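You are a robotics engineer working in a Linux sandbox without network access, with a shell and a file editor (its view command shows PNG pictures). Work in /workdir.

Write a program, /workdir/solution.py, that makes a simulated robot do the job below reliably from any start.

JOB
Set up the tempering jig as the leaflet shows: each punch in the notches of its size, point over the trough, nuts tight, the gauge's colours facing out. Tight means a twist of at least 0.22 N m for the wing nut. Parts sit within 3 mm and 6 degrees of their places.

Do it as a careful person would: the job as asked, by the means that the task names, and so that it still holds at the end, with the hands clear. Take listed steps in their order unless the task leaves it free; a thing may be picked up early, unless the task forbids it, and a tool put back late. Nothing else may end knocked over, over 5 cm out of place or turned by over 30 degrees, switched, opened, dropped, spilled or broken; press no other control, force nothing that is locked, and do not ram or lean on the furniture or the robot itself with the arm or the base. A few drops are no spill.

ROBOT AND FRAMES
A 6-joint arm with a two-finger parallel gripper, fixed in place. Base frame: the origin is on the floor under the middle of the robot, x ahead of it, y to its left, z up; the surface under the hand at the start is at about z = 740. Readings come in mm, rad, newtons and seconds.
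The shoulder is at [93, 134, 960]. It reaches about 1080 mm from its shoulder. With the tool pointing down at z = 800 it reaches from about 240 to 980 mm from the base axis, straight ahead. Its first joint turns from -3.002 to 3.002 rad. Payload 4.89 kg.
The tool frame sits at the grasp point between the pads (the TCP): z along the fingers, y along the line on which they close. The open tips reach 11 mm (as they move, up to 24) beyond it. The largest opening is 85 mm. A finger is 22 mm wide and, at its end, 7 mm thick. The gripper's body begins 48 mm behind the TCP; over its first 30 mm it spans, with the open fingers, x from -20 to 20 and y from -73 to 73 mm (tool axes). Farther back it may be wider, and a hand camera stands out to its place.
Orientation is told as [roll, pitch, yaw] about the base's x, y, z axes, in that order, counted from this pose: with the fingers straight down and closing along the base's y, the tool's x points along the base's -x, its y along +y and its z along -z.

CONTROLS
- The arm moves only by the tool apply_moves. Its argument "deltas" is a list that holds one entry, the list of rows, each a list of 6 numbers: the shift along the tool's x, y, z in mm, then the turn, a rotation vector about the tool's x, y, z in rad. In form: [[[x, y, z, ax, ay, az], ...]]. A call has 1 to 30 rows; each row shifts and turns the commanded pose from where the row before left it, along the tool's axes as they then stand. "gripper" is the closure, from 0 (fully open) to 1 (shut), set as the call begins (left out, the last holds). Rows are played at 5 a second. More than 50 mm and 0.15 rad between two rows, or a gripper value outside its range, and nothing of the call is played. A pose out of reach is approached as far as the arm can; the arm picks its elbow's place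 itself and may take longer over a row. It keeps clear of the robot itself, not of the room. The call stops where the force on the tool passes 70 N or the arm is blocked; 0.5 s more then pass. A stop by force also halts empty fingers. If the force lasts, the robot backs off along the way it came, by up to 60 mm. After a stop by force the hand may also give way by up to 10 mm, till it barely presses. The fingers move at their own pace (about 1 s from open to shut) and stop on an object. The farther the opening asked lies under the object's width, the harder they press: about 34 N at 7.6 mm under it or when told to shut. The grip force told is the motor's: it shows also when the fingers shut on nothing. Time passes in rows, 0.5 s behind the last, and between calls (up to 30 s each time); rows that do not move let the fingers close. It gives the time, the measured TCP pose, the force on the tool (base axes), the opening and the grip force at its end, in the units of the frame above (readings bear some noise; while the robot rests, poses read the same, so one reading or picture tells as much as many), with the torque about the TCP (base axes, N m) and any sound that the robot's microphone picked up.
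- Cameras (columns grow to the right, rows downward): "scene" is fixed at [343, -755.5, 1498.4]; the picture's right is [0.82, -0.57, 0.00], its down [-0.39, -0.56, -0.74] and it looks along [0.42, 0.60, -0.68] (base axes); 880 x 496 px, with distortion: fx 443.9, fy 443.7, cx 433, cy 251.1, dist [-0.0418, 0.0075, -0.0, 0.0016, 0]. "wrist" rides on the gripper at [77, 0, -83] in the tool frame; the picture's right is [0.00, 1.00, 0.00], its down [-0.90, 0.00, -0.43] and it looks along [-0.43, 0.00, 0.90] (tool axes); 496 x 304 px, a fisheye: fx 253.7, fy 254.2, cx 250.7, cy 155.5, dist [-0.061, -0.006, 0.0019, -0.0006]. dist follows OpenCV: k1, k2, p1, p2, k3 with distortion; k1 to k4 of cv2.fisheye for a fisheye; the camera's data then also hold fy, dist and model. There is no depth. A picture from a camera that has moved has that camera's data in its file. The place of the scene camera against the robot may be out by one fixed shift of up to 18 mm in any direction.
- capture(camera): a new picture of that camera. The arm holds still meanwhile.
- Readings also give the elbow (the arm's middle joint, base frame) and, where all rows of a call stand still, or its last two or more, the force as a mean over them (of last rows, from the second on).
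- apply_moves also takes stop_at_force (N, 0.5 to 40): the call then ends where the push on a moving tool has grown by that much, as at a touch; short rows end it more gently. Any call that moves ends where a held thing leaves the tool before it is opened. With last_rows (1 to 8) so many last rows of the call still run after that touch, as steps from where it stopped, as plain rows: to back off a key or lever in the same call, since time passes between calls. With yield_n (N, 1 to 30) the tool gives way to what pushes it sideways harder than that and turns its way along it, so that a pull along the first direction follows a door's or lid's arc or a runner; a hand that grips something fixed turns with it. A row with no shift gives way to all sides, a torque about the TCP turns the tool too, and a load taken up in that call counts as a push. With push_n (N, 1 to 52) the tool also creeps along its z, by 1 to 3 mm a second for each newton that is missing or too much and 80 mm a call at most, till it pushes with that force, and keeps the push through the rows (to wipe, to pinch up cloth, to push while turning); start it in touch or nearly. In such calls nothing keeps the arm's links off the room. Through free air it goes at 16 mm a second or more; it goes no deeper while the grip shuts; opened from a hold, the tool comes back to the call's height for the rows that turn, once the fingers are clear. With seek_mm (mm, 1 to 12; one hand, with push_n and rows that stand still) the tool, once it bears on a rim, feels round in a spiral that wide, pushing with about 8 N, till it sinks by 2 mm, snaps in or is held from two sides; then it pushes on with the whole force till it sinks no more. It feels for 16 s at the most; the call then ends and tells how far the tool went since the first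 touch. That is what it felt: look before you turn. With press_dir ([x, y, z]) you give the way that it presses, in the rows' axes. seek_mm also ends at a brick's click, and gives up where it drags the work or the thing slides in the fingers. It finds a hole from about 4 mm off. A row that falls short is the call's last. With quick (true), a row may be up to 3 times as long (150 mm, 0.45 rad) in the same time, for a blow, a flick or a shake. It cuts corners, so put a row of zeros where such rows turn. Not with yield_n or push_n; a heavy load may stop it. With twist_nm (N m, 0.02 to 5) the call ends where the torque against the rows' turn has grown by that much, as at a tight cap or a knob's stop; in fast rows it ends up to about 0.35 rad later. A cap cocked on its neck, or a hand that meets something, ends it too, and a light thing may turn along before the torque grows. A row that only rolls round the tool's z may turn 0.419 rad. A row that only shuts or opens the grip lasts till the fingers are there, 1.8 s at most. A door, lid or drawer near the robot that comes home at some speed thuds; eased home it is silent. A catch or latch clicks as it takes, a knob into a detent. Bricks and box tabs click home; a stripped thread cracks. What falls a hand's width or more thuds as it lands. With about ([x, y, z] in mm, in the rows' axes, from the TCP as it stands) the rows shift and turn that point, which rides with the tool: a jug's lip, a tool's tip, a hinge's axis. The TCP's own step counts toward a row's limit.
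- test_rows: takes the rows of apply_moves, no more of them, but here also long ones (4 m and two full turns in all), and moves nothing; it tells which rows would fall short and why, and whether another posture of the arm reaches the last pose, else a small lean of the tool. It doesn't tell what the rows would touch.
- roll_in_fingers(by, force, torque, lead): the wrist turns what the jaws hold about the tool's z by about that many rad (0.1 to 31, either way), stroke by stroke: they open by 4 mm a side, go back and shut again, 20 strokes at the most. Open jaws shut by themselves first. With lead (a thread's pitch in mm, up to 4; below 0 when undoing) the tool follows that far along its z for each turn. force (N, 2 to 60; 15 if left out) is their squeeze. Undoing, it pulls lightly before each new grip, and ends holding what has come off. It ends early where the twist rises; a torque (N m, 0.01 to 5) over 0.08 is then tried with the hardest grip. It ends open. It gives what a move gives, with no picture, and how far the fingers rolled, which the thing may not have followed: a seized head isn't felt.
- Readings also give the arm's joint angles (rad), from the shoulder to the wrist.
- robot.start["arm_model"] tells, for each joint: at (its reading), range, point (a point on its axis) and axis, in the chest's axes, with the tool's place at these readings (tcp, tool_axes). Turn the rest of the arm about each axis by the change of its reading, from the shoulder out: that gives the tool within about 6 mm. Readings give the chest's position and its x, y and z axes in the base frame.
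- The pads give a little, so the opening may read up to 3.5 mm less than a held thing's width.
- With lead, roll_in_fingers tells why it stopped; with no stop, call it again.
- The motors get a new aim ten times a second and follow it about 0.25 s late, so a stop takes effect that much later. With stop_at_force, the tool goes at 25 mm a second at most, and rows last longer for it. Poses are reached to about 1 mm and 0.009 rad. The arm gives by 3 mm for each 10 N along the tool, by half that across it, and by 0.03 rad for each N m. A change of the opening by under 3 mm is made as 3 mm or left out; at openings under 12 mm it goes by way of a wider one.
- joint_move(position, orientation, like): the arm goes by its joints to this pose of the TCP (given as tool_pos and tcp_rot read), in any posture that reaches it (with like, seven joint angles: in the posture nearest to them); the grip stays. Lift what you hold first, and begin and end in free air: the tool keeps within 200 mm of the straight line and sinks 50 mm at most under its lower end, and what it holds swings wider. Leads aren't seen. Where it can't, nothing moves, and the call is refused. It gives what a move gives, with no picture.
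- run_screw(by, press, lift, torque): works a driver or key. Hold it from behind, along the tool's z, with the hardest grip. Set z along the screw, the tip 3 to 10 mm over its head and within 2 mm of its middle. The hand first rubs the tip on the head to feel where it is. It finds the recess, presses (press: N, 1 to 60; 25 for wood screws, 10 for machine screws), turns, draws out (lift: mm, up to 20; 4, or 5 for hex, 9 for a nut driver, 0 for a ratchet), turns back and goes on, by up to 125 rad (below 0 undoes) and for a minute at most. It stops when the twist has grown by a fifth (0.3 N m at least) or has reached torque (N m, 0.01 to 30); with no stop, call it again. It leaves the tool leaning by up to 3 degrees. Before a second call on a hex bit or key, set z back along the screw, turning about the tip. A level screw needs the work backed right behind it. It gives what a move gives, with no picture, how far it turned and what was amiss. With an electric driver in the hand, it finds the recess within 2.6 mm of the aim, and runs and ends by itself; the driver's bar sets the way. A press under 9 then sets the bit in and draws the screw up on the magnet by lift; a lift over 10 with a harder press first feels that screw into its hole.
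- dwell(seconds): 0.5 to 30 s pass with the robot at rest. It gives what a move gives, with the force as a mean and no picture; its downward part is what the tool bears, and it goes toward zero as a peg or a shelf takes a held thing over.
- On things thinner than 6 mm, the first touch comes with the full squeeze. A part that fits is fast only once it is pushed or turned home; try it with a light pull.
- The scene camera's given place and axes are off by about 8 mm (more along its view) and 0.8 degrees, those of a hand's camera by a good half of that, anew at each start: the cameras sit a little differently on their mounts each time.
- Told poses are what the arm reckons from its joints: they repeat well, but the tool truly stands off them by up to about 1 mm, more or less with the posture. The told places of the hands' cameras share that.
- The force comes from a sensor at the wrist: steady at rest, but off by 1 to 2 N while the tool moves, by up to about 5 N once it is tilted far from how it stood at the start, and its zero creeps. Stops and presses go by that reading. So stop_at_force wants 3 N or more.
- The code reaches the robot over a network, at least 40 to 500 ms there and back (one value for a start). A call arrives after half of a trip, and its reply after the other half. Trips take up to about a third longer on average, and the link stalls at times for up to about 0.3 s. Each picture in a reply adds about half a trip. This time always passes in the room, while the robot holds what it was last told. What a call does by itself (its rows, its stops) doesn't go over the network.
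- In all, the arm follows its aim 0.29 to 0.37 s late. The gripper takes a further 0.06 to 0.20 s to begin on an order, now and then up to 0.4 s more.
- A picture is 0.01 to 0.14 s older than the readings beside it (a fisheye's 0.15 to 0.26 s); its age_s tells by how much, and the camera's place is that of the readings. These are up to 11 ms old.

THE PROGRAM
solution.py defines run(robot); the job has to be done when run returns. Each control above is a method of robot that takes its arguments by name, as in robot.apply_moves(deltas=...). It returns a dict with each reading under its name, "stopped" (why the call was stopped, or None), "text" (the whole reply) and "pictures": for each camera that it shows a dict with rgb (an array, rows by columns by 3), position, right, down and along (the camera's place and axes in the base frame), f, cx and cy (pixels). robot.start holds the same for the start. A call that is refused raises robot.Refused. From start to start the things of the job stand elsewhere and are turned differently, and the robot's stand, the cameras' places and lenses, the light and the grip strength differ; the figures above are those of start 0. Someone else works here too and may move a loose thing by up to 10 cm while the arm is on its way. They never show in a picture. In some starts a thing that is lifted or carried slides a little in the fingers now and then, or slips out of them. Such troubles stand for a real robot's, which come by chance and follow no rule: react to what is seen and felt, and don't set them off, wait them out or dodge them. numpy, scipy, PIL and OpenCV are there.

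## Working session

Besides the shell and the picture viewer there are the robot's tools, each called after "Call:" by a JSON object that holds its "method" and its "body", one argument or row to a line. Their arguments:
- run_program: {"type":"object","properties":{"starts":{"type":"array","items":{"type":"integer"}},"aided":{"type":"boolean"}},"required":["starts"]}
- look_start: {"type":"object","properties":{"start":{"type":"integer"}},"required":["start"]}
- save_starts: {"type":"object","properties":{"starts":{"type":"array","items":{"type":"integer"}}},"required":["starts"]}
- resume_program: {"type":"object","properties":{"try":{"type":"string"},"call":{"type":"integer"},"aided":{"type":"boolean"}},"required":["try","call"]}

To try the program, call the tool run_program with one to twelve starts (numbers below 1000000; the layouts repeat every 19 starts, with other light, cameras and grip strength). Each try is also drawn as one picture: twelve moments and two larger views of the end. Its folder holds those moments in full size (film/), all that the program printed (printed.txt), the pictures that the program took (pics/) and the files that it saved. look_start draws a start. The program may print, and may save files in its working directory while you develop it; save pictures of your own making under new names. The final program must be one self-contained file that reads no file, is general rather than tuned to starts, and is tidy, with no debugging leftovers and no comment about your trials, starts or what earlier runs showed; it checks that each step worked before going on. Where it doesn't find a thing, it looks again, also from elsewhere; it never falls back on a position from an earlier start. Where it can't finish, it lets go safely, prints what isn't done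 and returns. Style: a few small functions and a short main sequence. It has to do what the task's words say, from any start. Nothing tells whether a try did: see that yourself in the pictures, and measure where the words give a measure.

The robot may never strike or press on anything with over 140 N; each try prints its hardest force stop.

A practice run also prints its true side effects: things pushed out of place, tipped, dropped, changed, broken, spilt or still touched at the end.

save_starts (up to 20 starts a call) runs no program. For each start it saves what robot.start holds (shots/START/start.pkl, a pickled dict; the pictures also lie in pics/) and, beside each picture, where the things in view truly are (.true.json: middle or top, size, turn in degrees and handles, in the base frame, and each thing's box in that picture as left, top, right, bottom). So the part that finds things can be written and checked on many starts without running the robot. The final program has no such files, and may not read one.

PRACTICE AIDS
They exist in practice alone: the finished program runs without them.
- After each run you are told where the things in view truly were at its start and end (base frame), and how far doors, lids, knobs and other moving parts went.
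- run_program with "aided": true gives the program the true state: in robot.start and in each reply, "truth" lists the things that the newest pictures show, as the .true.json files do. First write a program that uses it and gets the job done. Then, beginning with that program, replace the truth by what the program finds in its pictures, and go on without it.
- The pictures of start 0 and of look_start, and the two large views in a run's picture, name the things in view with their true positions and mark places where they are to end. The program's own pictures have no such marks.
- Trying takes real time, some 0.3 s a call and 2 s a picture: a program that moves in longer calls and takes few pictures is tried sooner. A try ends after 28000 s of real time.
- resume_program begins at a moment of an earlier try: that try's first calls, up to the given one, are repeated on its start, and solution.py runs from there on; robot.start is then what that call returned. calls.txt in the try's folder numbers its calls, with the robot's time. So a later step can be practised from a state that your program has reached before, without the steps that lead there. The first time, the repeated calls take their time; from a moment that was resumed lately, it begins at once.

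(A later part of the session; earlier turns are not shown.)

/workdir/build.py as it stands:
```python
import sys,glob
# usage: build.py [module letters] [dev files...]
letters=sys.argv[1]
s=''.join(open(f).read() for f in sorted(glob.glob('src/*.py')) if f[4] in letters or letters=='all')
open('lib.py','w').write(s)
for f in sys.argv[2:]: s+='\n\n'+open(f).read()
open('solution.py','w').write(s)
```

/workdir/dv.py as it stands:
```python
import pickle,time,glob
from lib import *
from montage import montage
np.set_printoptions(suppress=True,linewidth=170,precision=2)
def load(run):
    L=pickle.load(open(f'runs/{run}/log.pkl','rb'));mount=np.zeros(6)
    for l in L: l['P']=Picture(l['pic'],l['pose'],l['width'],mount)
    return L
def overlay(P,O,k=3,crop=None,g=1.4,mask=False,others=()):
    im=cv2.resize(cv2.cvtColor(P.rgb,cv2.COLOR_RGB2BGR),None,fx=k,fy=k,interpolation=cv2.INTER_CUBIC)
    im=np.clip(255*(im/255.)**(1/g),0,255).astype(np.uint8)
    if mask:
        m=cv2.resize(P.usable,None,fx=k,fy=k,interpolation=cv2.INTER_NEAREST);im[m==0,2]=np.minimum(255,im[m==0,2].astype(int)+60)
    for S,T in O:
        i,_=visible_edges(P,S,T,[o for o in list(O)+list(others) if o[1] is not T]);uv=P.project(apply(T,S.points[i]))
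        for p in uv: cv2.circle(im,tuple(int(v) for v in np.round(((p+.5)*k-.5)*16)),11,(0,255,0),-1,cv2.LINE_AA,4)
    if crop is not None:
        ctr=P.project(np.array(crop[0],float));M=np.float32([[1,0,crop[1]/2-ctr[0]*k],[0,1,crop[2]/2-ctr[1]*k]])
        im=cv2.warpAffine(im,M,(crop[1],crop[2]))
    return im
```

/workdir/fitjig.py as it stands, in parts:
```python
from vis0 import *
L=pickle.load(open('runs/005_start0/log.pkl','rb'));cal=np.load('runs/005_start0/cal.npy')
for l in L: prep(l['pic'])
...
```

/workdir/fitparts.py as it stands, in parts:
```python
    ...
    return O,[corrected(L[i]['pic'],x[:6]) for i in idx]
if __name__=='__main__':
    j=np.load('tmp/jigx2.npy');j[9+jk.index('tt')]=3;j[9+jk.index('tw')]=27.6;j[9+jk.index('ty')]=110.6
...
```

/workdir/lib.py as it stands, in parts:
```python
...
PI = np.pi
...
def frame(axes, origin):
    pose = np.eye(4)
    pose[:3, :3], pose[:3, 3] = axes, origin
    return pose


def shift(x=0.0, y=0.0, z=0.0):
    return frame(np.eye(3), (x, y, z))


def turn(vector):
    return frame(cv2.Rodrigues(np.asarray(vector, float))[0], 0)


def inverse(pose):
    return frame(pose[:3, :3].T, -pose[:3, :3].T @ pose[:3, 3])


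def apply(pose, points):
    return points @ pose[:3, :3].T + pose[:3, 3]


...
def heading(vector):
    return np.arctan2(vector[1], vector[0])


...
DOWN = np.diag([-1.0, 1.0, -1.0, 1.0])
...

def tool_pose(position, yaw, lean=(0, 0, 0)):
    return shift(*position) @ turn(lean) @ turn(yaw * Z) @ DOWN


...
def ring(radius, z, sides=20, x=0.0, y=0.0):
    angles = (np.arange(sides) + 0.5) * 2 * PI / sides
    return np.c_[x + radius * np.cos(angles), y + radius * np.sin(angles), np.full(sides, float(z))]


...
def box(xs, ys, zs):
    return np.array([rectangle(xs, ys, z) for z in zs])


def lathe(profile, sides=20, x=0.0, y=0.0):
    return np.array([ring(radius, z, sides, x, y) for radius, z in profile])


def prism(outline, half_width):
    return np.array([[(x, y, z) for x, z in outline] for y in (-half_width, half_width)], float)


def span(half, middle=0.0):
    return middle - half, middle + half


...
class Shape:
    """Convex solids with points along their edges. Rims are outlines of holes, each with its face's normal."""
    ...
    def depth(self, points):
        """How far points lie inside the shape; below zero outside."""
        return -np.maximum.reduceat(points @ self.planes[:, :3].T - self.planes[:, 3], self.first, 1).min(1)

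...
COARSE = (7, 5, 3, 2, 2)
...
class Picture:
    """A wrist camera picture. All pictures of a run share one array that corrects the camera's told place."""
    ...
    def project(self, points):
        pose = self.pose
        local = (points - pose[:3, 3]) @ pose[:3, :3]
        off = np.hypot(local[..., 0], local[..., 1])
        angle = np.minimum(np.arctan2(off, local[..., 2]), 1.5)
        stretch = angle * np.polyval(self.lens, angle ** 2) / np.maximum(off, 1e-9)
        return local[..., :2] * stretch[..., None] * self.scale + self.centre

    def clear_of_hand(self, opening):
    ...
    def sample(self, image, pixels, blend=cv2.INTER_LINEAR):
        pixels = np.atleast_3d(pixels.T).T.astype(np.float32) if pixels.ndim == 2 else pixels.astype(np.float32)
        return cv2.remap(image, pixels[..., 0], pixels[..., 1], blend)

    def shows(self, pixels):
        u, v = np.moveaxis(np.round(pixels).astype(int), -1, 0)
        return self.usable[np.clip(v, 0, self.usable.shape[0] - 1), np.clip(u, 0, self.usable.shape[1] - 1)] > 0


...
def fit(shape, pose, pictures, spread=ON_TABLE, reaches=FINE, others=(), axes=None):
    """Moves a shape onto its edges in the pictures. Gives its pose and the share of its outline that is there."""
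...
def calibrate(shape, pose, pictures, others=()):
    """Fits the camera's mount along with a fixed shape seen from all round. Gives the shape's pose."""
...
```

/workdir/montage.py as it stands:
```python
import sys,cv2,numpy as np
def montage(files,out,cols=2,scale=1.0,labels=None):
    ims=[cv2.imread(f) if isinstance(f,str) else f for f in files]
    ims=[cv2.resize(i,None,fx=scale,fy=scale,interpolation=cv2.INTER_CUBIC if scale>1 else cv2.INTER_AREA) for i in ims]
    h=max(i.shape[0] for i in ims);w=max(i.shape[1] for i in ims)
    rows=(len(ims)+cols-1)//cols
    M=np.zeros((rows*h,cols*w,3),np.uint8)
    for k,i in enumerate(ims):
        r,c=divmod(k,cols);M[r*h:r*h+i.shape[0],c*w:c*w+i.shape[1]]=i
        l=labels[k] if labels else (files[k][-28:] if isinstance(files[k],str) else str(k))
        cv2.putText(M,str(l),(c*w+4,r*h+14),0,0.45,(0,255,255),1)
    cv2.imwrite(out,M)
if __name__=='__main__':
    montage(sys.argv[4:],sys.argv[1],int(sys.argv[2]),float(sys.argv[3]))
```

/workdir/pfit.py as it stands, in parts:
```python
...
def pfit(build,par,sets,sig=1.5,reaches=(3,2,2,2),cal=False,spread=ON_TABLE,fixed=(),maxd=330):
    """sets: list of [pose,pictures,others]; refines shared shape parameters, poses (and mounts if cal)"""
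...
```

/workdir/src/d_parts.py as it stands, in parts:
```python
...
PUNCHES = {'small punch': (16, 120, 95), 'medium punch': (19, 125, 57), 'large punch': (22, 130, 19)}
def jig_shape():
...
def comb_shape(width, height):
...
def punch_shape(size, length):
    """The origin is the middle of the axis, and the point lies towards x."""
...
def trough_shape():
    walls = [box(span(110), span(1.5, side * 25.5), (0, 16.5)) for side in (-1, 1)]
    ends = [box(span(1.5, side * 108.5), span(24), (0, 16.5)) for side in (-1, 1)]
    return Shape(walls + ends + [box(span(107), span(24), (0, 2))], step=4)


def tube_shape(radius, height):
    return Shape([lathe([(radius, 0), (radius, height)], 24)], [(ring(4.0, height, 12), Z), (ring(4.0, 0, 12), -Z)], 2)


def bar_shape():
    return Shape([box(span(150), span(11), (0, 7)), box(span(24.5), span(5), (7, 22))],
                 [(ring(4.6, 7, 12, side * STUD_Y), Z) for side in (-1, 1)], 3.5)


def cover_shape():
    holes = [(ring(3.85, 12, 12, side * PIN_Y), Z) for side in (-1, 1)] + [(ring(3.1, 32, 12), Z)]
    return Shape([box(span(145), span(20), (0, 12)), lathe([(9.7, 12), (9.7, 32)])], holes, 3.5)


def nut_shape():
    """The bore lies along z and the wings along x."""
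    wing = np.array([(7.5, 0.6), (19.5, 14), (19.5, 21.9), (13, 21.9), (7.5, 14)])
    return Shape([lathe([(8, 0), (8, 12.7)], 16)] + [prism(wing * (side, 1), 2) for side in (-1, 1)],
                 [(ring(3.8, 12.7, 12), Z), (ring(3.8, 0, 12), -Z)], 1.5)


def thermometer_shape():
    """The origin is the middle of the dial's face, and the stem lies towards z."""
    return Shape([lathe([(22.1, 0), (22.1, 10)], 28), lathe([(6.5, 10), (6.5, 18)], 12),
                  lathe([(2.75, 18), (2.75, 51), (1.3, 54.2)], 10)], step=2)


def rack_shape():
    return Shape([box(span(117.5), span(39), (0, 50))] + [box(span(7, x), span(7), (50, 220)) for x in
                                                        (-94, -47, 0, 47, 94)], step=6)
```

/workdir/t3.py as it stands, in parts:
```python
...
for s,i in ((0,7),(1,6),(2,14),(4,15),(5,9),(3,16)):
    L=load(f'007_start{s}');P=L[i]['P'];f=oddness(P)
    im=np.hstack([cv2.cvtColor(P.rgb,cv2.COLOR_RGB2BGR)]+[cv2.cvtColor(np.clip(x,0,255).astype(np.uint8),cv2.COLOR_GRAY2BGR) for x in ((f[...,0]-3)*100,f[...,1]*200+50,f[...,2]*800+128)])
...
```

View /workdir/tmp/a.png

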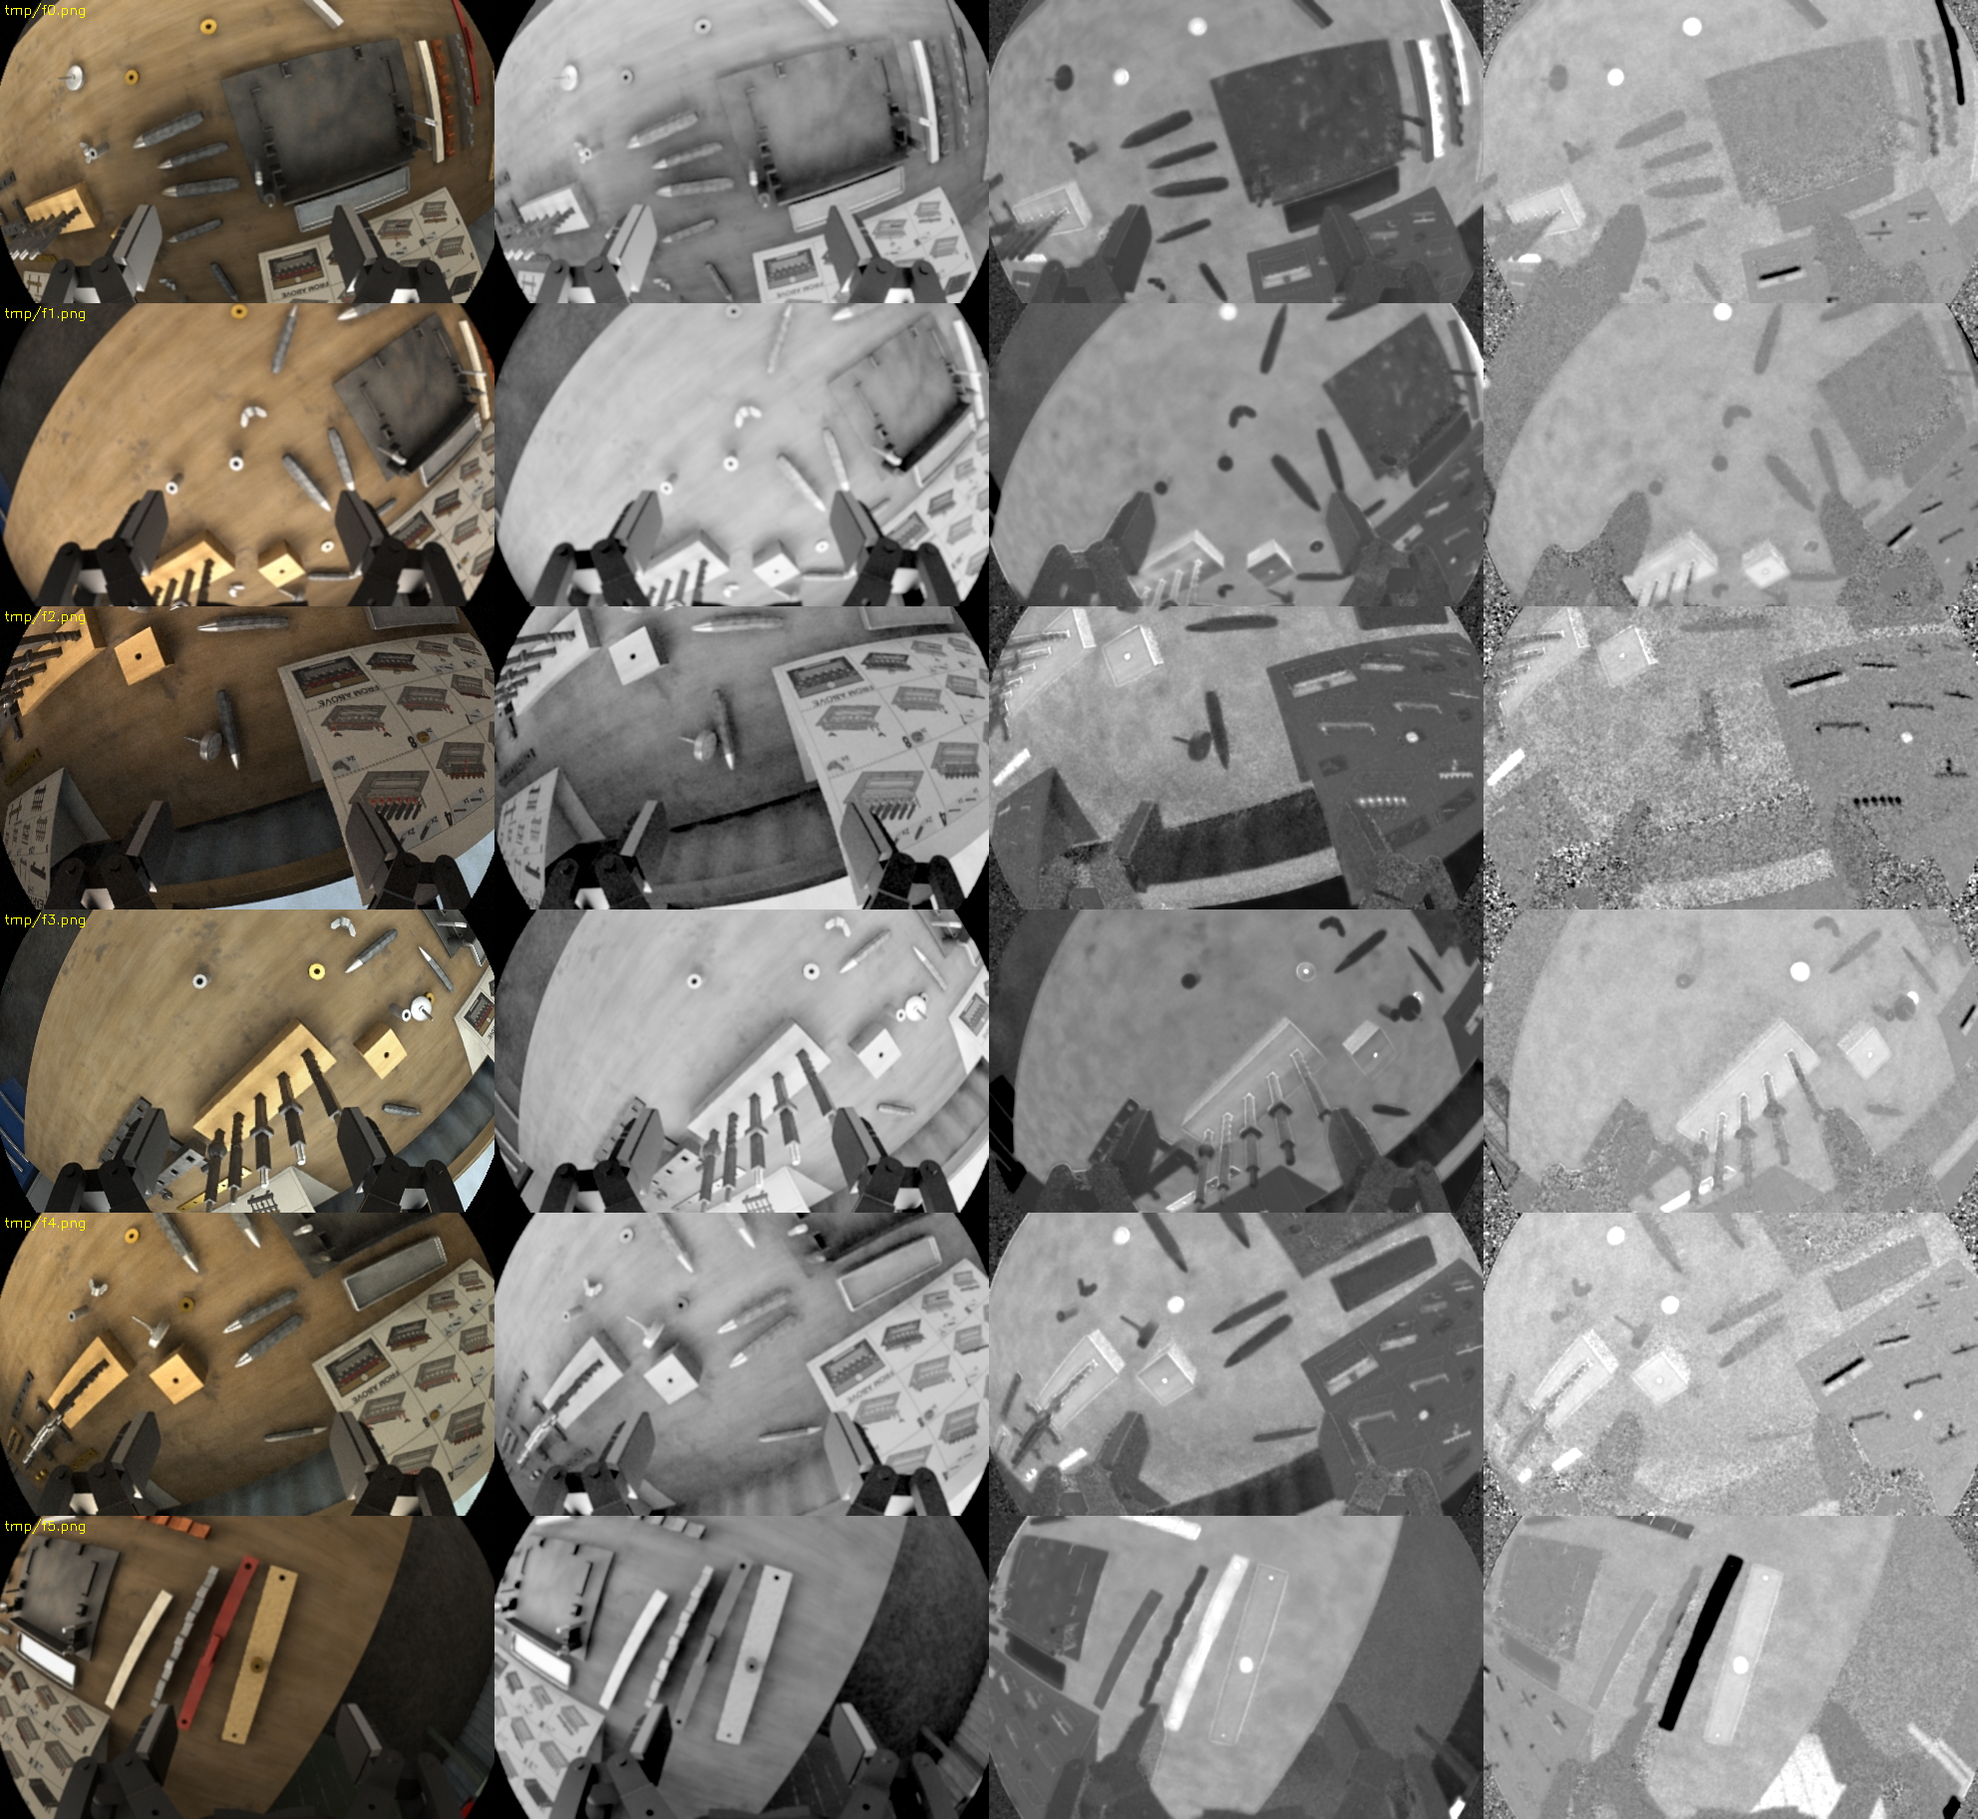

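```bash
cd /workdir; cat >> src/d_parts.py <<'E'


GREY, RED, YELLOW, PALE = range(4)


@dataclass(eq=False)
class Kind:
    """A sort of thing. Each rest is a way to lie on the table: a turn, and how many yaws look alike (0 for all)."""
    name: str
    count: int
    shape: Shape
    tint: int
    rests: list
    level: float = 8.0

    def resting(self, rest, x, y, yaw, table):
        pose = turn(yaw * Z) @ turn(self.rests[rest][0])
        return shift(x, y, table - apply(pose, self.shape.corners)[:, 2].min()) @ pose


UPRIGHT, ON_SIDE, STEM_DOWN = 0 * X, PI / 2 * X, (PI / 2 + np.arctan2(20.0, 44.0)) * X
JIG = Kind('jig', 1, jig_shape(), GREY, [(UPRIGHT, 1)])
FIXTURES = [Kind('rack', 1, rack_shape(), PALE, [(UPRIGHT, 2)], 50),
            Kind('block', 1, Shape([box(span(30), span(30), (0, 45))]), PALE, [(UPRIGHT, 4)], 45)]
KINDS = {kind.name: kind for kind in (
    Kind('trough', 1, trough_shape(), GREY, [(UPRIGHT, 2)]),
    Kind('cover', 1, cover_shape(), PALE, [(UPRIGHT, 2)]),
    Kind('bar', 1, bar_shape(), RED, [(UPRIGHT, 2)]),
    Kind('copper comb', 1, comb_shape(20, 19), RED, [(UPRIGHT, 2)]),
    Kind('brick', 1, Shape([box(span(115), span(10), (0, 16))], step=3.5), GREY, [(UPRIGHT, 2)]),
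    Kind('steel comb', 1, comb_shape(11, 35), GREY, [(UPRIGHT, 2)]),
    Kind('gauge', 1, Shape([box(span(60), span(6), (0, 27.5))]), GREY, [(UPRIGHT, 2)]),
    *(Kind(name, 2, punch_shape(size, length), GREY, [(UPRIGHT, 1)]) for name, (size, length, _) in PUNCHES.items()),
    Kind('thermometer', 1, thermometer_shape(), GREY, [(UPRIGHT, 0), (STEM_DOWN, 1)]),
    Kind('nut', 2, nut_shape(), GREY, [(UPRIGHT, 2), (ON_SIDE, 1)]),
    Kind('sleeve', 2, tube_shape(9, 43), GREY, [(UPRIGHT, 0)]),
    Kind('collar', 2, tube_shape(11.5, 9), YELLOW, [(UPRIGHT, 0)]))}


@dataclass(eq=False)
class Thing:
    kind: Kind
    pose: np.ndarray
    merit: float = 0.0
    placed: bool = False

    @property
    def model(self):
        return self.kind.shape, self.pose

    @property
    def middle(self):
        return apply(self.pose, self.kind.shape.middle)
E
cat > src/f_finding.py <<'E'


# ---------------------------------------------------------------- finding things

CELL = 2.0


def ramp(values, low, high):
    return np.clip((values - low) / (high - low), 0, 1)


def tints(picture):
    """Per pixel, how much it is grey, red, yellow or pale wood, judged against the table round it."""
    if 'tints' not in picture.cache:
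        red, green, blue = cv2.split(np.log(cv2.GaussianBlur(picture.rgb.astype(np.float32), (0, 0), 0.8) + 6))
        colour = np.dstack([(red + green + blue) / 3, red - blue, green - (red + blue) / 2])
        small, usable = cv2.GaussianBlur(colour, (0, 0), 1.2)[::4, ::4], picture.usable[::4, ::4] > 0
        wood = usable & (small[..., 0] > 3) & (abs(small[..., 1] - 0.7) < 0.35) & (abs(small[..., 2] - 0.07) < 0.08)
        table = np.median(small[wood], 0) if wood.any() else np.array([4.3, 0.65, 0.07])
        weight = wood * np.exp(-np.square((small - table) / (0.9, 0.25, 0.05)).sum(2))
        for _ in range(4):
            total = cv2.GaussianBlur(np.dstack([small, 1 + 0 * weight]) * weight[..., None], (0, 0), 8)
            local = (total[..., :3] + 1e-3 * table) / (total[..., 3:] + 1e-3)
            change = small - local
            change[..., 0] = np.maximum(change[..., 0], -0.3 * change[..., 0])
            weight = usable * np.exp(-np.square(change / (0.2, 0.15, 0.04)).sum(2))
        light, warm, leaf = cv2.split(colour - cv2.resize(local, colour.shape[1::-1]).astype(np.float32))
        picture.cache['tints'] = np.dstack([
            ramp(-warm, 0.12, 0.32), ramp(warm, 0.1, 0.3) * ramp(-leaf, 0.01, 0.06),
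            np.maximum(ramp(leaf, 0.04, 0.1), ramp(light, 0.25, 0.5) * ramp(-warm, 0.1, 0.3)),
            ramp(light, 0.15, 0.35) * ramp(leaf, -0.03, 0.0)]).astype(np.float32)
    return picture.cache['tints']


def grid(area, cell=CELL):
    (x0, x1), (y0, y1) = area
    return np.stack(np.meshgrid(np.arange(x0, x1, cell), np.arange(y0, y1, cell), indexing='ij'), -1)


def tint_map(pictures, area, height):
    """The pictures' tints laid onto a level plane and blended; near and steep views count most."""
    places = grid(area)
    points = np.dstack([places, np.full(places.shape[:2], height)])
    total, weights = 0, 1e-9
    for picture in pictures:
        pixels = picture.project(points)
        weight = picture.shows(pixels) * (200 / np.linalg.norm(points - picture.pose[:3, 3], axis=2)) ** 6
        total, weights = total + picture.sample(tints(picture), pixels) * weight[..., None], weights + weight
    return (total / weights[..., None]).astype(np.float32)


def footprint(kind, pose):
    """A filter that answers to the kind's footprint with bare table round it."""
    solids = [apply(pose, solid.reshape(-1, 3))[:, :2] / CELL for solid in kind.shape.solids]
    half = np.ceil(np.max([abs(solid).max(0) for solid in solids], 0)).astype(int) + 6
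    inside = np.zeros(4 * (2 * half + 1), np.uint8)
    for solid in solids:
        cv2.fillConvexPoly(inside, cv2.convexHull(np.round(4 * (solid + half) + 1.5).astype(np.int32)[:, ::-1]), 1)
    apart = cv2.distanceTransform(1 - inside, cv2.DIST_L2, 3) * CELL / 4
    border = (apart > 2) & (apart < 10)
    weights = (inside / inside.sum() - 0.8 * border / border.sum()).astype(np.float32)
    return cv2.resize(weights, None, fx=0.25, fy=0.25, interpolation=cv2.INTER_AREA) * 16


def guesses(kind, tint, area, table, limit):
    """Poses at which the kind's footprint matches a tint map best."""
    found = []
    for rest, (_, alike) in enumerate(kind.rests):
        count = int(np.clip(2 * PI * kind.shape.radius / 6, 24, 120) / alike) if alike else 1
        yaws = np.arange(count) * 2 * PI / max(alike, 1) / count
        best, index = np.full(tint.shape, -1.0, np.float32), np.zeros(tint.shape, np.uint8)
        for number, yaw in enumerate(yaws):
            match = cv2.filter2D(tint, -1, footprint(kind, kind.resting(rest, 0, 0, yaw, 0)))
            index[match > best] = number
            best = np.maximum(best, match)
        peaks = np.argwhere((best == ndimage.maximum_filter(best, 11)) & (best > 0.25))
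        for i, j in sorted(peaks, key=lambda peak: -best[tuple(peak)])[:limit]:
            turns = (0, PI) if alike == 1 else (0,)
            found += [kind.resting(rest, area[0][0] + i * CELL, area[1][0] + j * CELL, yaws[index[i, j]] + extra, table)
                      for extra in turns]
    return found


def nearest_views(pictures, kind, pose, count=4):
    """The pictures that show a thing best."""
    points = apply(pose, kind.shape.points[::7])
    worth = [np.mean(picture.shows(picture.project(points)) / np.linalg.norm(points - picture.pose[:3, 3], axis=1) ** 2)
             for picture in pictures]
    return [pictures[i] for i in np.argsort(worth)[::-1][:count] if worth[i] > 0.3 * max(worth)]


def silhouette(picture, shape, pose):
    mask = np.zeros_like(picture.usable)
    for solid in shape.solids:
        edges = np.linspace(solid, np.roll(solid, 1, 1), 3).reshape(-1, 3)
        cv2.fillConvexPoly(mask, cv2.convexHull(np.round(picture.project(apply(pose, edges))).astype(np.int32)), 1)
    return mask


def tint_contrast(kind, pose, pictures):
    """How much more the kind's tint shows on a thing than just outside it."""
    inner, outer = [], []
    for picture in pictures:
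        mask, tint = silhouette(picture, kind.shape, pose), tints(picture)[..., kind.tint]
        border = cv2.dilate(mask, np.ones((9, 9))) - cv2.dilate(mask, np.ones((3, 3)))
        inner.append(tint[mask & picture.usable > 0])
        outer.append(tint[border & picture.usable > 0])
    inner, outer = np.concatenate(inner), np.concatenate(outer)
    return inner.mean() - 0.5 * outer.mean() if len(inner) and len(outer) else 0.0


def judge(kind, pose, pictures, others, reaches=COARSE):
    """Fits a kind to the pictures from a first guess and rates the result."""
    views = nearest_views(pictures, kind, pose)
    if not views:
        return Thing(kind, pose)
    rolls = kind.name == 'nut' and abs(pose[2, 2]) < 0.5
    axes = turn(heading(pose[:3, 2]) * Z)[:3, :3]
    spread = (8, 8, 0.3, 0.15 if rolls else 1e-4, 0.03 if rolls else 1e-4, 0.3)
    pose, support = fit(kind.shape, pose, views, spread, reaches, others, axes)
    return Thing(kind, pose, support * np.sqrt(max(tint_contrast(kind, pose, views), 0)))


def overlaps(first, second):
    if np.linalg.norm(first.middle - second.middle) > first.kind.shape.radius + second.kind.shape.radius:
        return False
    for a, b in ((first, second), (second, first)):
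        points = np.r_[a.kind.shape.points[::3], [a.kind.shape.middle]]
        if np.mean(b.kind.shape.depth(apply(inverse(b.pose) @ a.pose, points)) > -1.5) > 0.12:
            return True
    return False


def find(wanted, pictures, area, known, table):
    """Finds up to the wanted number of each kind in an area of the table, apart from the things that are known."""
    maps = {level: tint_map(pictures, area, table + level) for level in {kind.level for kind in wanted}}
    found = []
    for large in (True, False):
        taken, tried = known + found, []
        for kind in (kind for kind in wanted if (kind.shape.radius > 40) == large):
            tint = np.ascontiguousarray(maps[kind.level][..., kind.tint])
            tried += [judge(kind, pose, pictures, [thing.model for thing in taken if thing.kind is not JIG])
                      for pose in guesses(kind, tint, area, table, 12)
                      if not any(overlaps(Thing(kind, pose), thing) for thing in taken)]
        for thing in sorted(tried, key=lambda thing: -thing.merit):
            room = wanted[thing.kind] > sum(other.kind is thing.kind for other in found)
            if thing.merit > 0.3 and room and not any(overlaps(thing, other) for other in known + found):
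                found.append(thing)
    return found
E
python build.py abcdef; cat > t4.py <<'E'
from dv import *
import sys
AREA=((200,1130),(-900,620))
def topview(pics,area,things,z=748):
    G=grid(area,1.25);pts=np.dstack([G,np.full(G.shape[:2],z)]);tot=0;W=1e-12
    for p in pics:
        px=p.project(pts);w=p.shows(px)*(300/np.linalg.norm(pts-p.pose[:3,3],axis=2))**30;tot=tot+p.sample(p.rgb.astype(np.float32),px)*w[...,None];W=W+w
    im=np.ascontiguousarray(np.clip(255*(tot/W[...,None]/255)**.7,0,255).astype(np.uint8)[::-1,::-1,::-1]);h,w=im.shape[:2]
    f=lambda P:np.c_[w-1-(P[:,1]-area[1][0])/1.25,h-1-(P[:,0]-area[0][0])/1.25]
    for t in things:
        for s in t.kind.shape.solids: cv2.polylines(im,[cv2.convexHull(np.round(f(apply(t.pose,s.reshape(-1,3)))).astype(np.int32))],True,(0,255,0),1)
        cv2.putText(im,f'{t.kind.name[:6]} {t.merit:.2f}',tuple(int(v) for v in f(t.middle[None])[0]+(8,-8)),0,.42,(255,255,0),1)
    return im
if __name__=='__main__':
  ims=[]
  for s in eval(sys.argv[1]):
    L=load(f'007_start{s}');t=time.time();S=[l['P'] for l in L if l['tag']=='survey']
    jig=find({JIG:1},S,AREA,[],740)[0]
    jig.pose=calibrate(*jig.model,[l['P'] for l in L if l['tag']=='jig'])
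    for l in L:l['P'].usable=l['P'].clear_of_hand(l['width']);l['P'].cache={}
    t1=time.time()-t
    F=find({k:k.count for k in [*FIXTURES,*KINDS.values()]},S,AREA,[jig],jig.pose[2,3])
    print(s,jig.pose[:3,3],round(jig.merit,2),len(F),round(t1),round(time.time()-t),[(x.kind.name[:6],round(float(x.merit),2)) for x in F])
    pickle.dump([(x.kind.name,x.pose) for x in [jig]+F]+[('mount',L[0]['P'].mount)],open(f'tmp/found{s}.pkl','wb'))
    ims.append(topview(S,AREA,[jig]+F)[:,:])
  montage(ims,'tmp/a.png',2,0.8)
E
python t4.py "range(6)"
```

```text
0 [696.29 -54.75 740.6 ] 0.41 19 5 24 [('bar', 0.72), ('copper', 0.69), ('trough', 0.69), ('large ', 0.67), ('block', 0.67), ('medium', 0.67), ('gauge', 0.64), ('small ', 0.63), ('large ', 0.59), ('medium', 0.58), ('cover', 0.57), ('steel ', 0.55), ('brick', 0.52), ('small ', 0.51), ('collar', 0.81), ('collar', 0.76), ('nut', 0.67), ('nut', 0.65), ('thermo', 0.65)]
1 [ 693.29 -105.71  740.2 ] 0.43 19 5 23 [('steel ', 0.61), ('brick', 0.6), ('cover', 0.59), ('medium', 0.59), ('copper', 0.55), ('small ', 0.55), ('medium', 0.53), ('bar', 0.53), ('large ', 0.53), ('large ', 0.51), ('small ', 0.51), ('block', 0.51), ('trough', 0.45), ('gauge', 0.43), ('collar', 0.64), ('collar', 0.6), ('nut', 0.56), ('nut', 0.44), ('sleeve', 0.32)]
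2 [592.16  -2.04 739.89] 0.31 19 5 22 [('cover', 0.72), ('gauge', 0.72), ('bar', 0.69), ('block', 0.68), ('medium', 0.66), ('large ', 0.64), ('steel ', 0.62), ('brick', 0.59), ('small ', 0.58), ('trough', 0.56), ('medium', 0.56), ('copper', 0.55), ('large ', 0.54), ('small ', 0.52), ('collar', 0.62), ('collar', 0.6), ('nut', 0.56), ('thermo', 0.52), ('nut', 0.47)]
3 [ 695.46 -104.92  740.8 ] 0.59 20 6 24 [('cover', 0.81), ('brick', 0.71), ('bar', 0.71), ('copper', 0.7), ('large ', 0.68), ('steel ', 0.68), ('small ', 0.66), ('medium', 0.64), ('block', 0.64), ('large ', 0.64), ('medium', 0.63), ('trough', 0.63), ('small ', 0.6), ('rack', 0.3), ('collar', 0.79), ('nut', 0.73), ('nut', 0.7), ('collar', 0.54), ('sleeve', 0.4), ('thermo', 0.34)]
4 [ 644.62 -205.63  741.23] 0.44 19 6 23 [('brick', 0.74), ('cover', 0.74), ('gauge', 0.7), ('medium', 0.69), ('medium', 0.68), ('small ', 0.68), ('large ', 0.63), ('copper', 0.62), ('steel ', 0.62), ('bar', 0.62), ('trough', 0.61), ('block', 0.58), ('large ', 0.57), ('small ', 0.55), ('rack', 0.3), ('collar', 0.74), ('nut', 0.66), ('nut', 0.65), ('collar', 0.65)]
5 [ 695.62 -155.14  740.84] 0.33 19 5 22 [('cover', 0.69), ('brick', 0.63), ('medium', 0.61), ('steel ', 0.59), ('small ', 0.59), ('bar', 0.58), ('copper', 0.56), ('medium', 0.53), ('large ', 0.53), ('small ', 0.53), ('large ', 0.51), ('gauge', 0.5), ('trough', 0.49), ('block', 0.46), ('collar', 0.75), ('collar', 0.74), ('nut', 0.69), ('nut', 0.69), ('thermo', 0.56)]
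```

View /workdir/tmp/a.png

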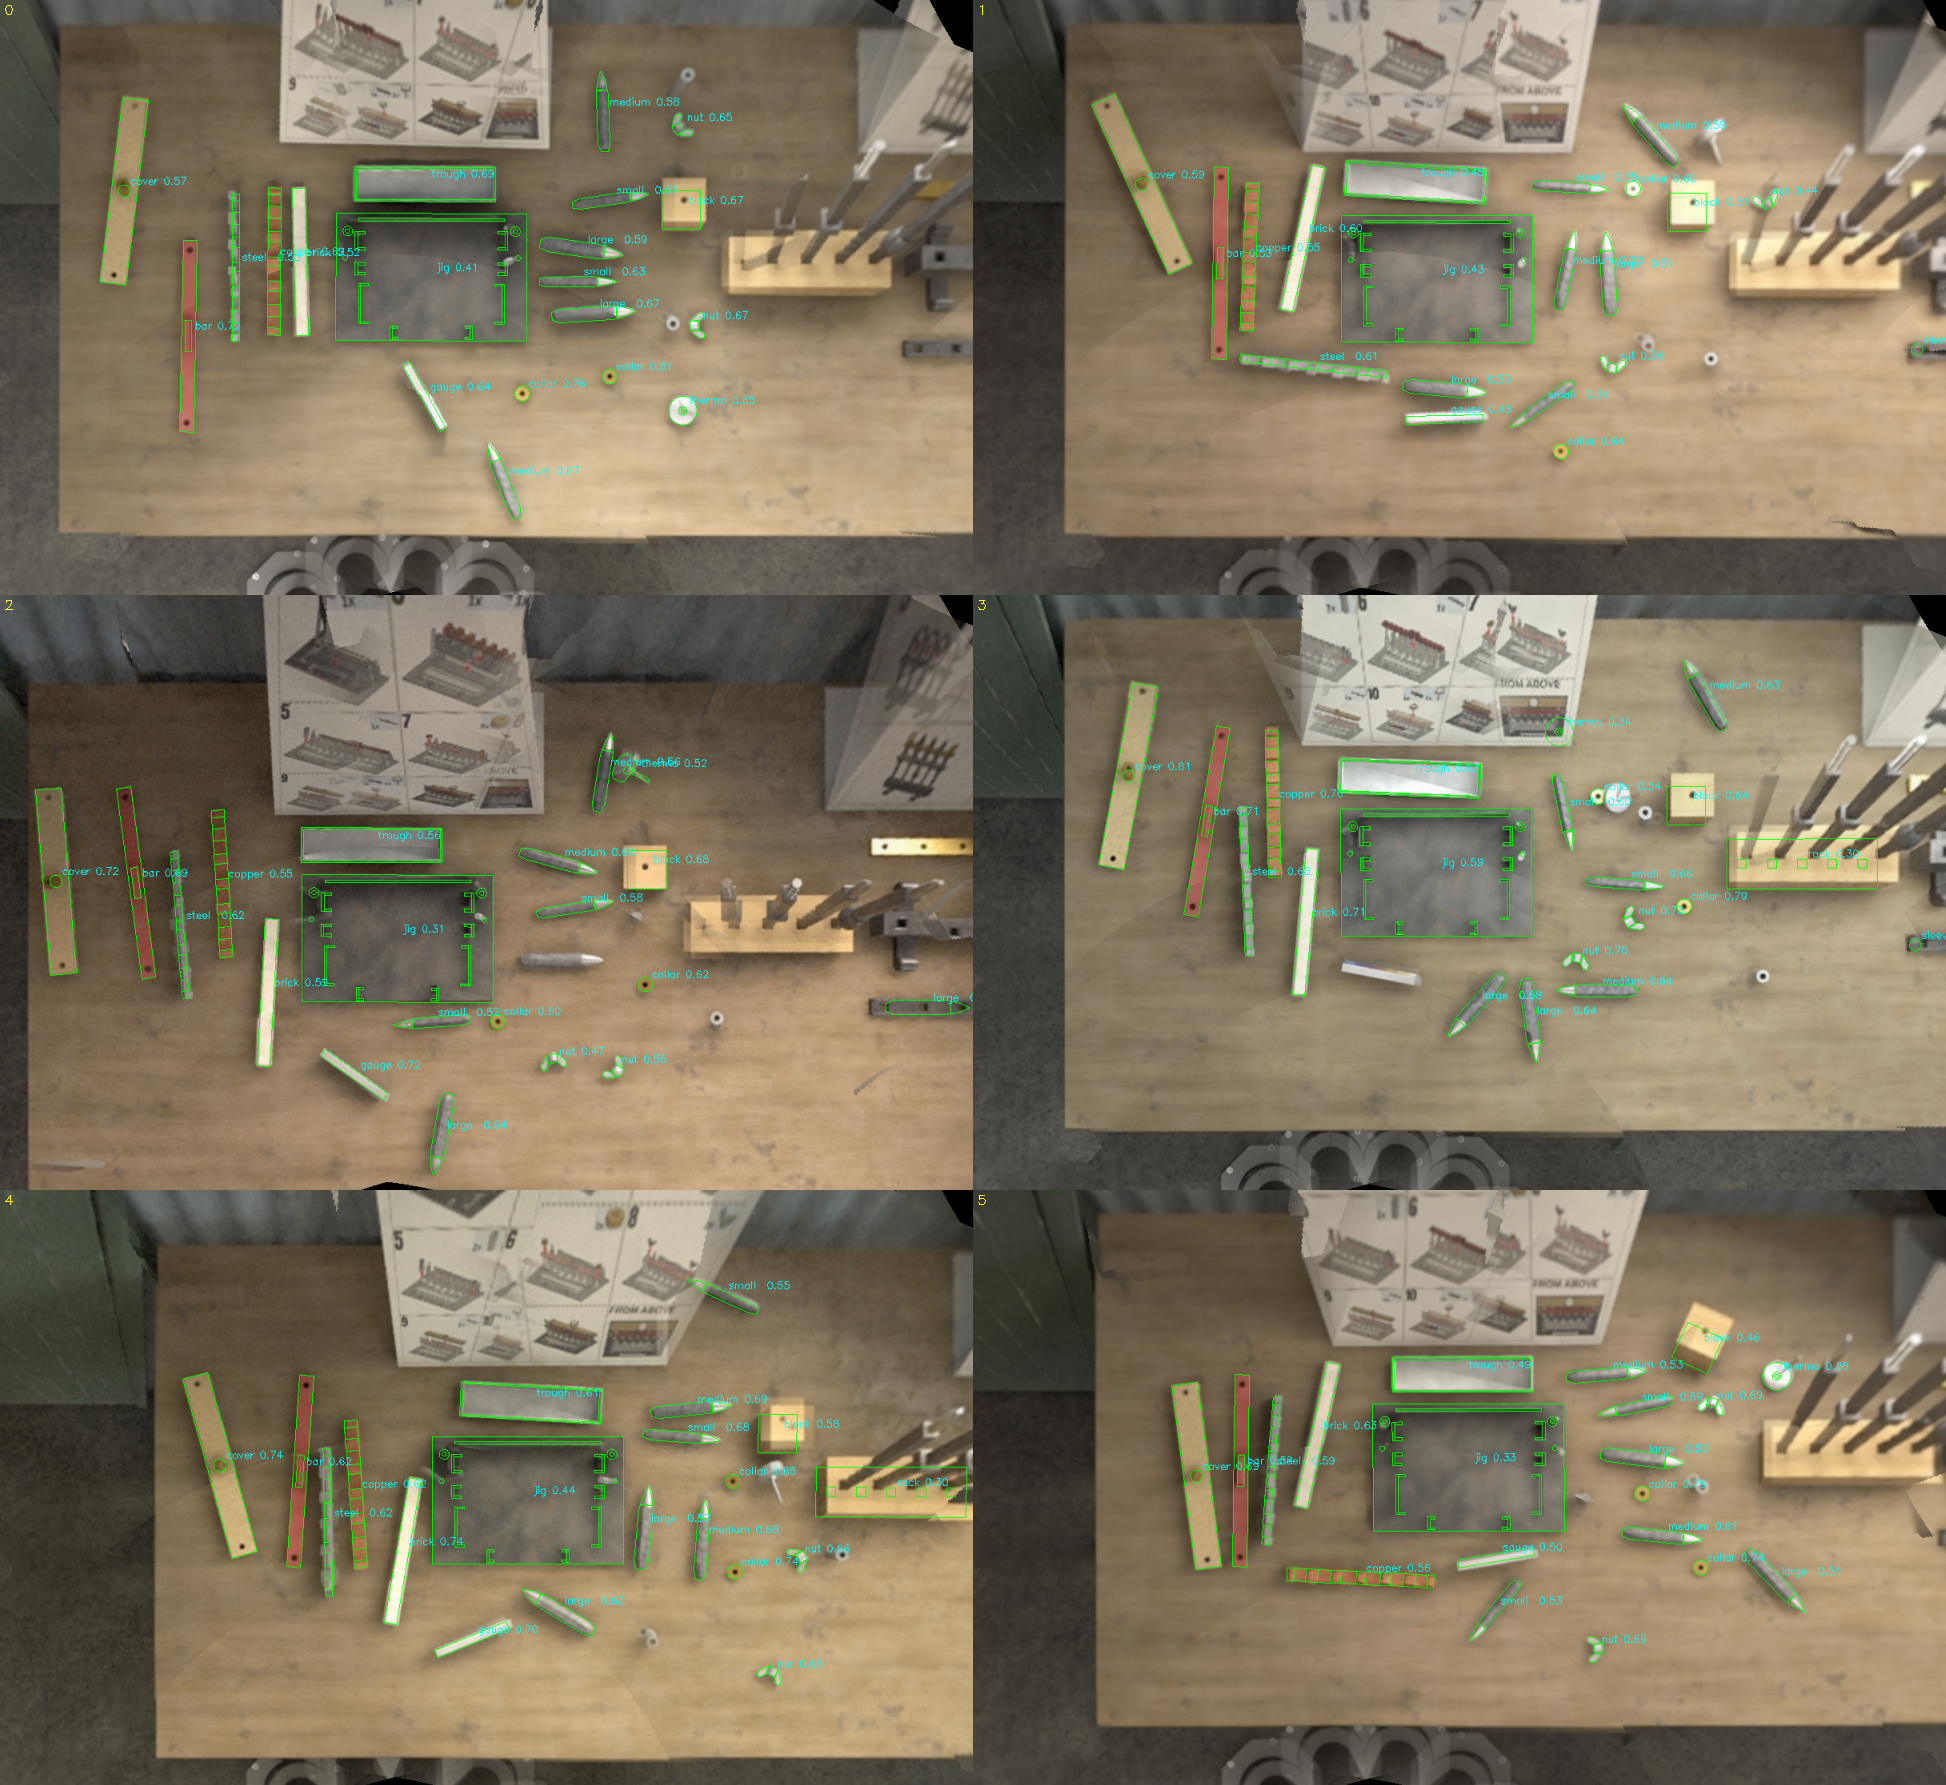

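```bash
cd /workdir; cat > t5.py <<'E'
from pfit import *
from scipy.spatial.transform import Rotation as Rot
L=pickle.load(open('runs/005_start0/log.pkl','rb'));mount=np.array([2.27,-1.81,3.15,4.44e-3,4.86e-3,7.3e-3])
P5=[Picture(l['pic'],frame(Rot.from_euler('xyz',l['read']['tcp_rot']).as_matrix(),l['read']['tool_pos'])@DOWN,85,mount) for l in L]
F=pickle.load(open('tmp/found0.pkl','rb'))[:-1]+[('sleeve',shift(628,-430,740.6))]
K={k.name:k for k in [JIG,*FIXTURES,*KINDS.values()]}
def sets(name):
    out=[]
    for n,T in F:
        if n==name:
            oth=[(K[m].shape,U) for m,U in F if U is not T]
            pics=nearest_views(P5,K[n],T,6);T=judge(K[n],T,pics,oth).pose;out.append([T,pics,oth])
    return out
sp=(8,8,.1,1e-4,1e-4,.2)
def comb(p):
    notches=sorted((s*p[k],d) for k,d in(('n1',22),('n2',19),('n3',16)) for s in(-1,1));h=p['h'];w=p['w'];l=p['l']
    solids,start=[],[(-l,h),(-l,0)]
    for place,size in notches:
        left,right=span(size/2+p['gap'],place)
        solids.append(prism(start+[(left,0),(left,h-p['c']),(left-p['cw'],h)],w));solids.append(box((left,right),span(w),(0,h-size+p['up'])))
        start=[(right+p['cw'],h),(right,h-p['c']),(right,0)]
    return Shape(solids+[prism(start+[(l,0),(l,h)],w)],step=2)
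c=dict(n1=19,n2=57,n3=95,gap=.85,c=4.3,cw=1.6,up=7.5,l=115)
pfit(comb,dict(c,h=35,w=5.5),sets('steel comb'),spread=sp);pfit(comb,dict(c,h=19,w=10),sets('copper comb'),spread=sp)
pfit(lambda p:Shape([box(span(p['l']),span(p['w']),(0,p['h']))]),dict(l=115,w=10,h=16),sets('brick'),spread=sp)
pfit(lambda p:Shape([box(span(p['l']),span(p['w']),(0,p['h']))]),dict(l=60,w=6,h=27.5),sets('gauge'),spread=sp)
pfit(lambda p:Shape([box(span(p['l']),span(p['t']/2,s*(p['w']-p['t']/2)),(0,p['h'])) for s in(-1,1)]+[box(span(p['t']/2,s*(p['l']-p['t']/2)),span(p['w']-p['t']),(0,p['h'])) for s in(-1,1)]+[box(span(p['l']-p['t']),span(p['w']-p['t']),(0,p['f']))]),dict(l=110,w=27,h=16.5,t=3,f=2),sets('trough'),spread=sp)
pfit(lambda p:Shape([box(span(p['l']),span(p['w']),(0,p['t'])),box(span(p['hl']),span(p['hw']),(p['t'],p['h']))],[(ring(p['r'],p['t'],12,s*p['y']),Z) for s in(-1,1)]),dict(l=150,w=11,t=7,hl=24.5,hw=5,h=22,r=4.6,y=135),sets('bar'),spread=sp)
pfit(lambda p:Shape([box(span(p['l']),span(p['w']),(0,p['t'])),lathe([(p['R'],p['t']),(p['R'],p['h'])],20,p['bx'],p['by'])],[(ring(p['r'],p['t'],12,s*p['y'],p['hy']),Z) for s in(-1,1)]+[(ring(p['i'],p['h'],12,p['bx'],p['by']),Z)]),dict(l=145,w=20,t=12,R=9.7,h=32,r=3.85,y=131,i=3.1,bx=0,by=0,hy=0),sets('cover'),spread=sp)
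tube=lambda p:Shape([lathe([(p['R'],0),(p['R'],p['h'])],24)],[(ring(p['r'],p['h'],12),Z)],2)
pfit(tube,dict(R=9,h=43,r=4),sets('sleeve'),spread=sp);pfit(tube,dict(R=11.5,h=9,r=4),sets('collar'),spread=sp)
pfit(lambda p:Shape([lathe([(p['R'],0),(p['R'],p['h'])],28),lathe([(p['r'],p['h']),(p['r'],p['k'])],12),lathe([(p['s'],p['k']),(p['s'],p['l']-3),(p['s']-1.4,p['l'])],10)],step=1.5),dict(R=22.1,h=10,r=6.5,k=18,s=2.75,l=54.2),sets('thermometer'),spread=sp)
def nut(p):
    wing=np.array([(7.5,p['a']),(p['R'],p['b']),(p['R'],p['h']),(p['c'],p['h']),(7.5,p['d'])])
    return Shape([lathe([(p['r'],0),(p['r'],p['k'])],16)]+[prism(wing*(s,1),p['t']) for s in(-1,1)],[(ring(3.8,p['k'],12),Z),(ring(3.8,0,12),-Z)],1.2)
pfit(nut,dict(a=.6,R=19.5,b=14,h=21.9,c=13,d=14,r=8,k=12.7,t=2),sets('nut')[:1] if sets('nut')[0][0][0,3]<700 else sets('nut')[1:],spread=(8,8,.3,.1,.1,.2))
for n,(d,l,_) in PUNCHES.items():
    def pu(p):
        r=p['r'];e=p['e']
        return Shape([lathe([(p['a']*r/10,-e),(1.082*r,p['b']-e),(1.082*r,e-p['c']),(p['d']*r/10,e-p['f'])],8)[...,[2,0,1]],lathe([(p['g']*r/10,e-p['f']),(p['m']*r/10,e-p['f']/2),(.5,e)],10)[...,[2,0,1]]],step=2)
    pfit(pu,dict(r=d/2,e=l/2,a=6.5,b=12,c=38,d=9.7,f=29,g=9.4,m=6.3),sets(n),spread=sp)
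ims=[]
for n in('nut','thermometer','cover','bar','trough','steel comb'):
    T,pics,oth=[s for s in sets(n) if s[0][0,3]<900][0]
    ims+=[overlay(p,[(K[n].shape,T)],5,(apply(T,K[n].shape.middle),480,400)) for p in pics[:2]]
montage(ims,'tmp/a.png',4)
E
python t5.py
```

```text
n 3284 med 0.235 {'n1': 19.1, 'n2': 57.19, 'n3': 95.21, 'gap': 0.72, 'c': 4.36, 'cw': 1.77, 'up': 7.76, 'l': 115.12, 'h': 34.8, 'w': 5.65}
n 3840 med 0.308 {'n1': 18.98, 'n2': 57.14, 'n3': 95.17, 'gap': 0.91, 'c': 4.8, 'cw': 1.66, 'up': 7.87, 'l': 115.19, 'h': 18.55, 'w': 10.02}
n 1526 med 0.179 {'l': 115.44, 'w': 10.17, 'h': 15.29}
n 914 med 0.285 {'l': 59.86, 'w': 6.01, 'h': 27.38}
n 3248 med 0.263 {'l': 110.29, 'w': 26.92, 'h': 16.05, 't': 3.21, 'f': 0.45}
n 2072 med 0.257 {'l': 150.02, 'w': 11.05, 't': 7.05, 'hl': 24.14, 'hw': 5.48, 'h': 20.41, 'r': 4.6, 'y': 135.15}
n 1583 med 0.2 {'l': 144.61, 'w': 20.22, 't': 11.85, 'R': 9.71, 'h': 32.41, 'r': 3.94, 'y': 131.29, 'i': 3.07, 'bx': 0.17, 'by': 0.17, 'hy': -0.1}
n 538 med 0.322 {'R': 9.14, 'h': 42.93, 'r': 3.91}
n 1068 med 0.355 {'R': 11.53, 'h': 8.9, 'r': 3.88}
n 909 med 0.358 {'R': 22.09, 'h': 10.4, 'r': 6.37, 'k': 17.73, 's': 2.66, 'l': 54.12}
n 1150 med 0.448 {'a': -0.09, 'R': 19.49, 'b': 13.91, 'h': 22.01, 'c': 13.38, 'd': 13.8, 'r': 7.71, 'k': 12.75, 't': 0.42}
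n 2924 med 0.262 {'r': 8.13, 'e': 59.87, 'a': 6.58, 'b': 11.81, 'c': 37.97, 'd': 9.7, 'f': 28.87, 'g': 9.34, 'm': 6.5}
n 1941 med 0.244 {'r': 9.51, 'e': 62.1, 'a': 6.72, 'b': 12.48, 'c': 37.99, 'd': 9.66, 'f': 29.15, 'g': 9.41, 'm': 6.67}
n 3453 med 0.236 {'r': 11.09, 'e': 64.74, 'a': 6.77, 'b': 12.74, 'c': 38.59, 'd': 9.46, 'f': 28.97, 'g': 9.21, 'm': 6.32}
```

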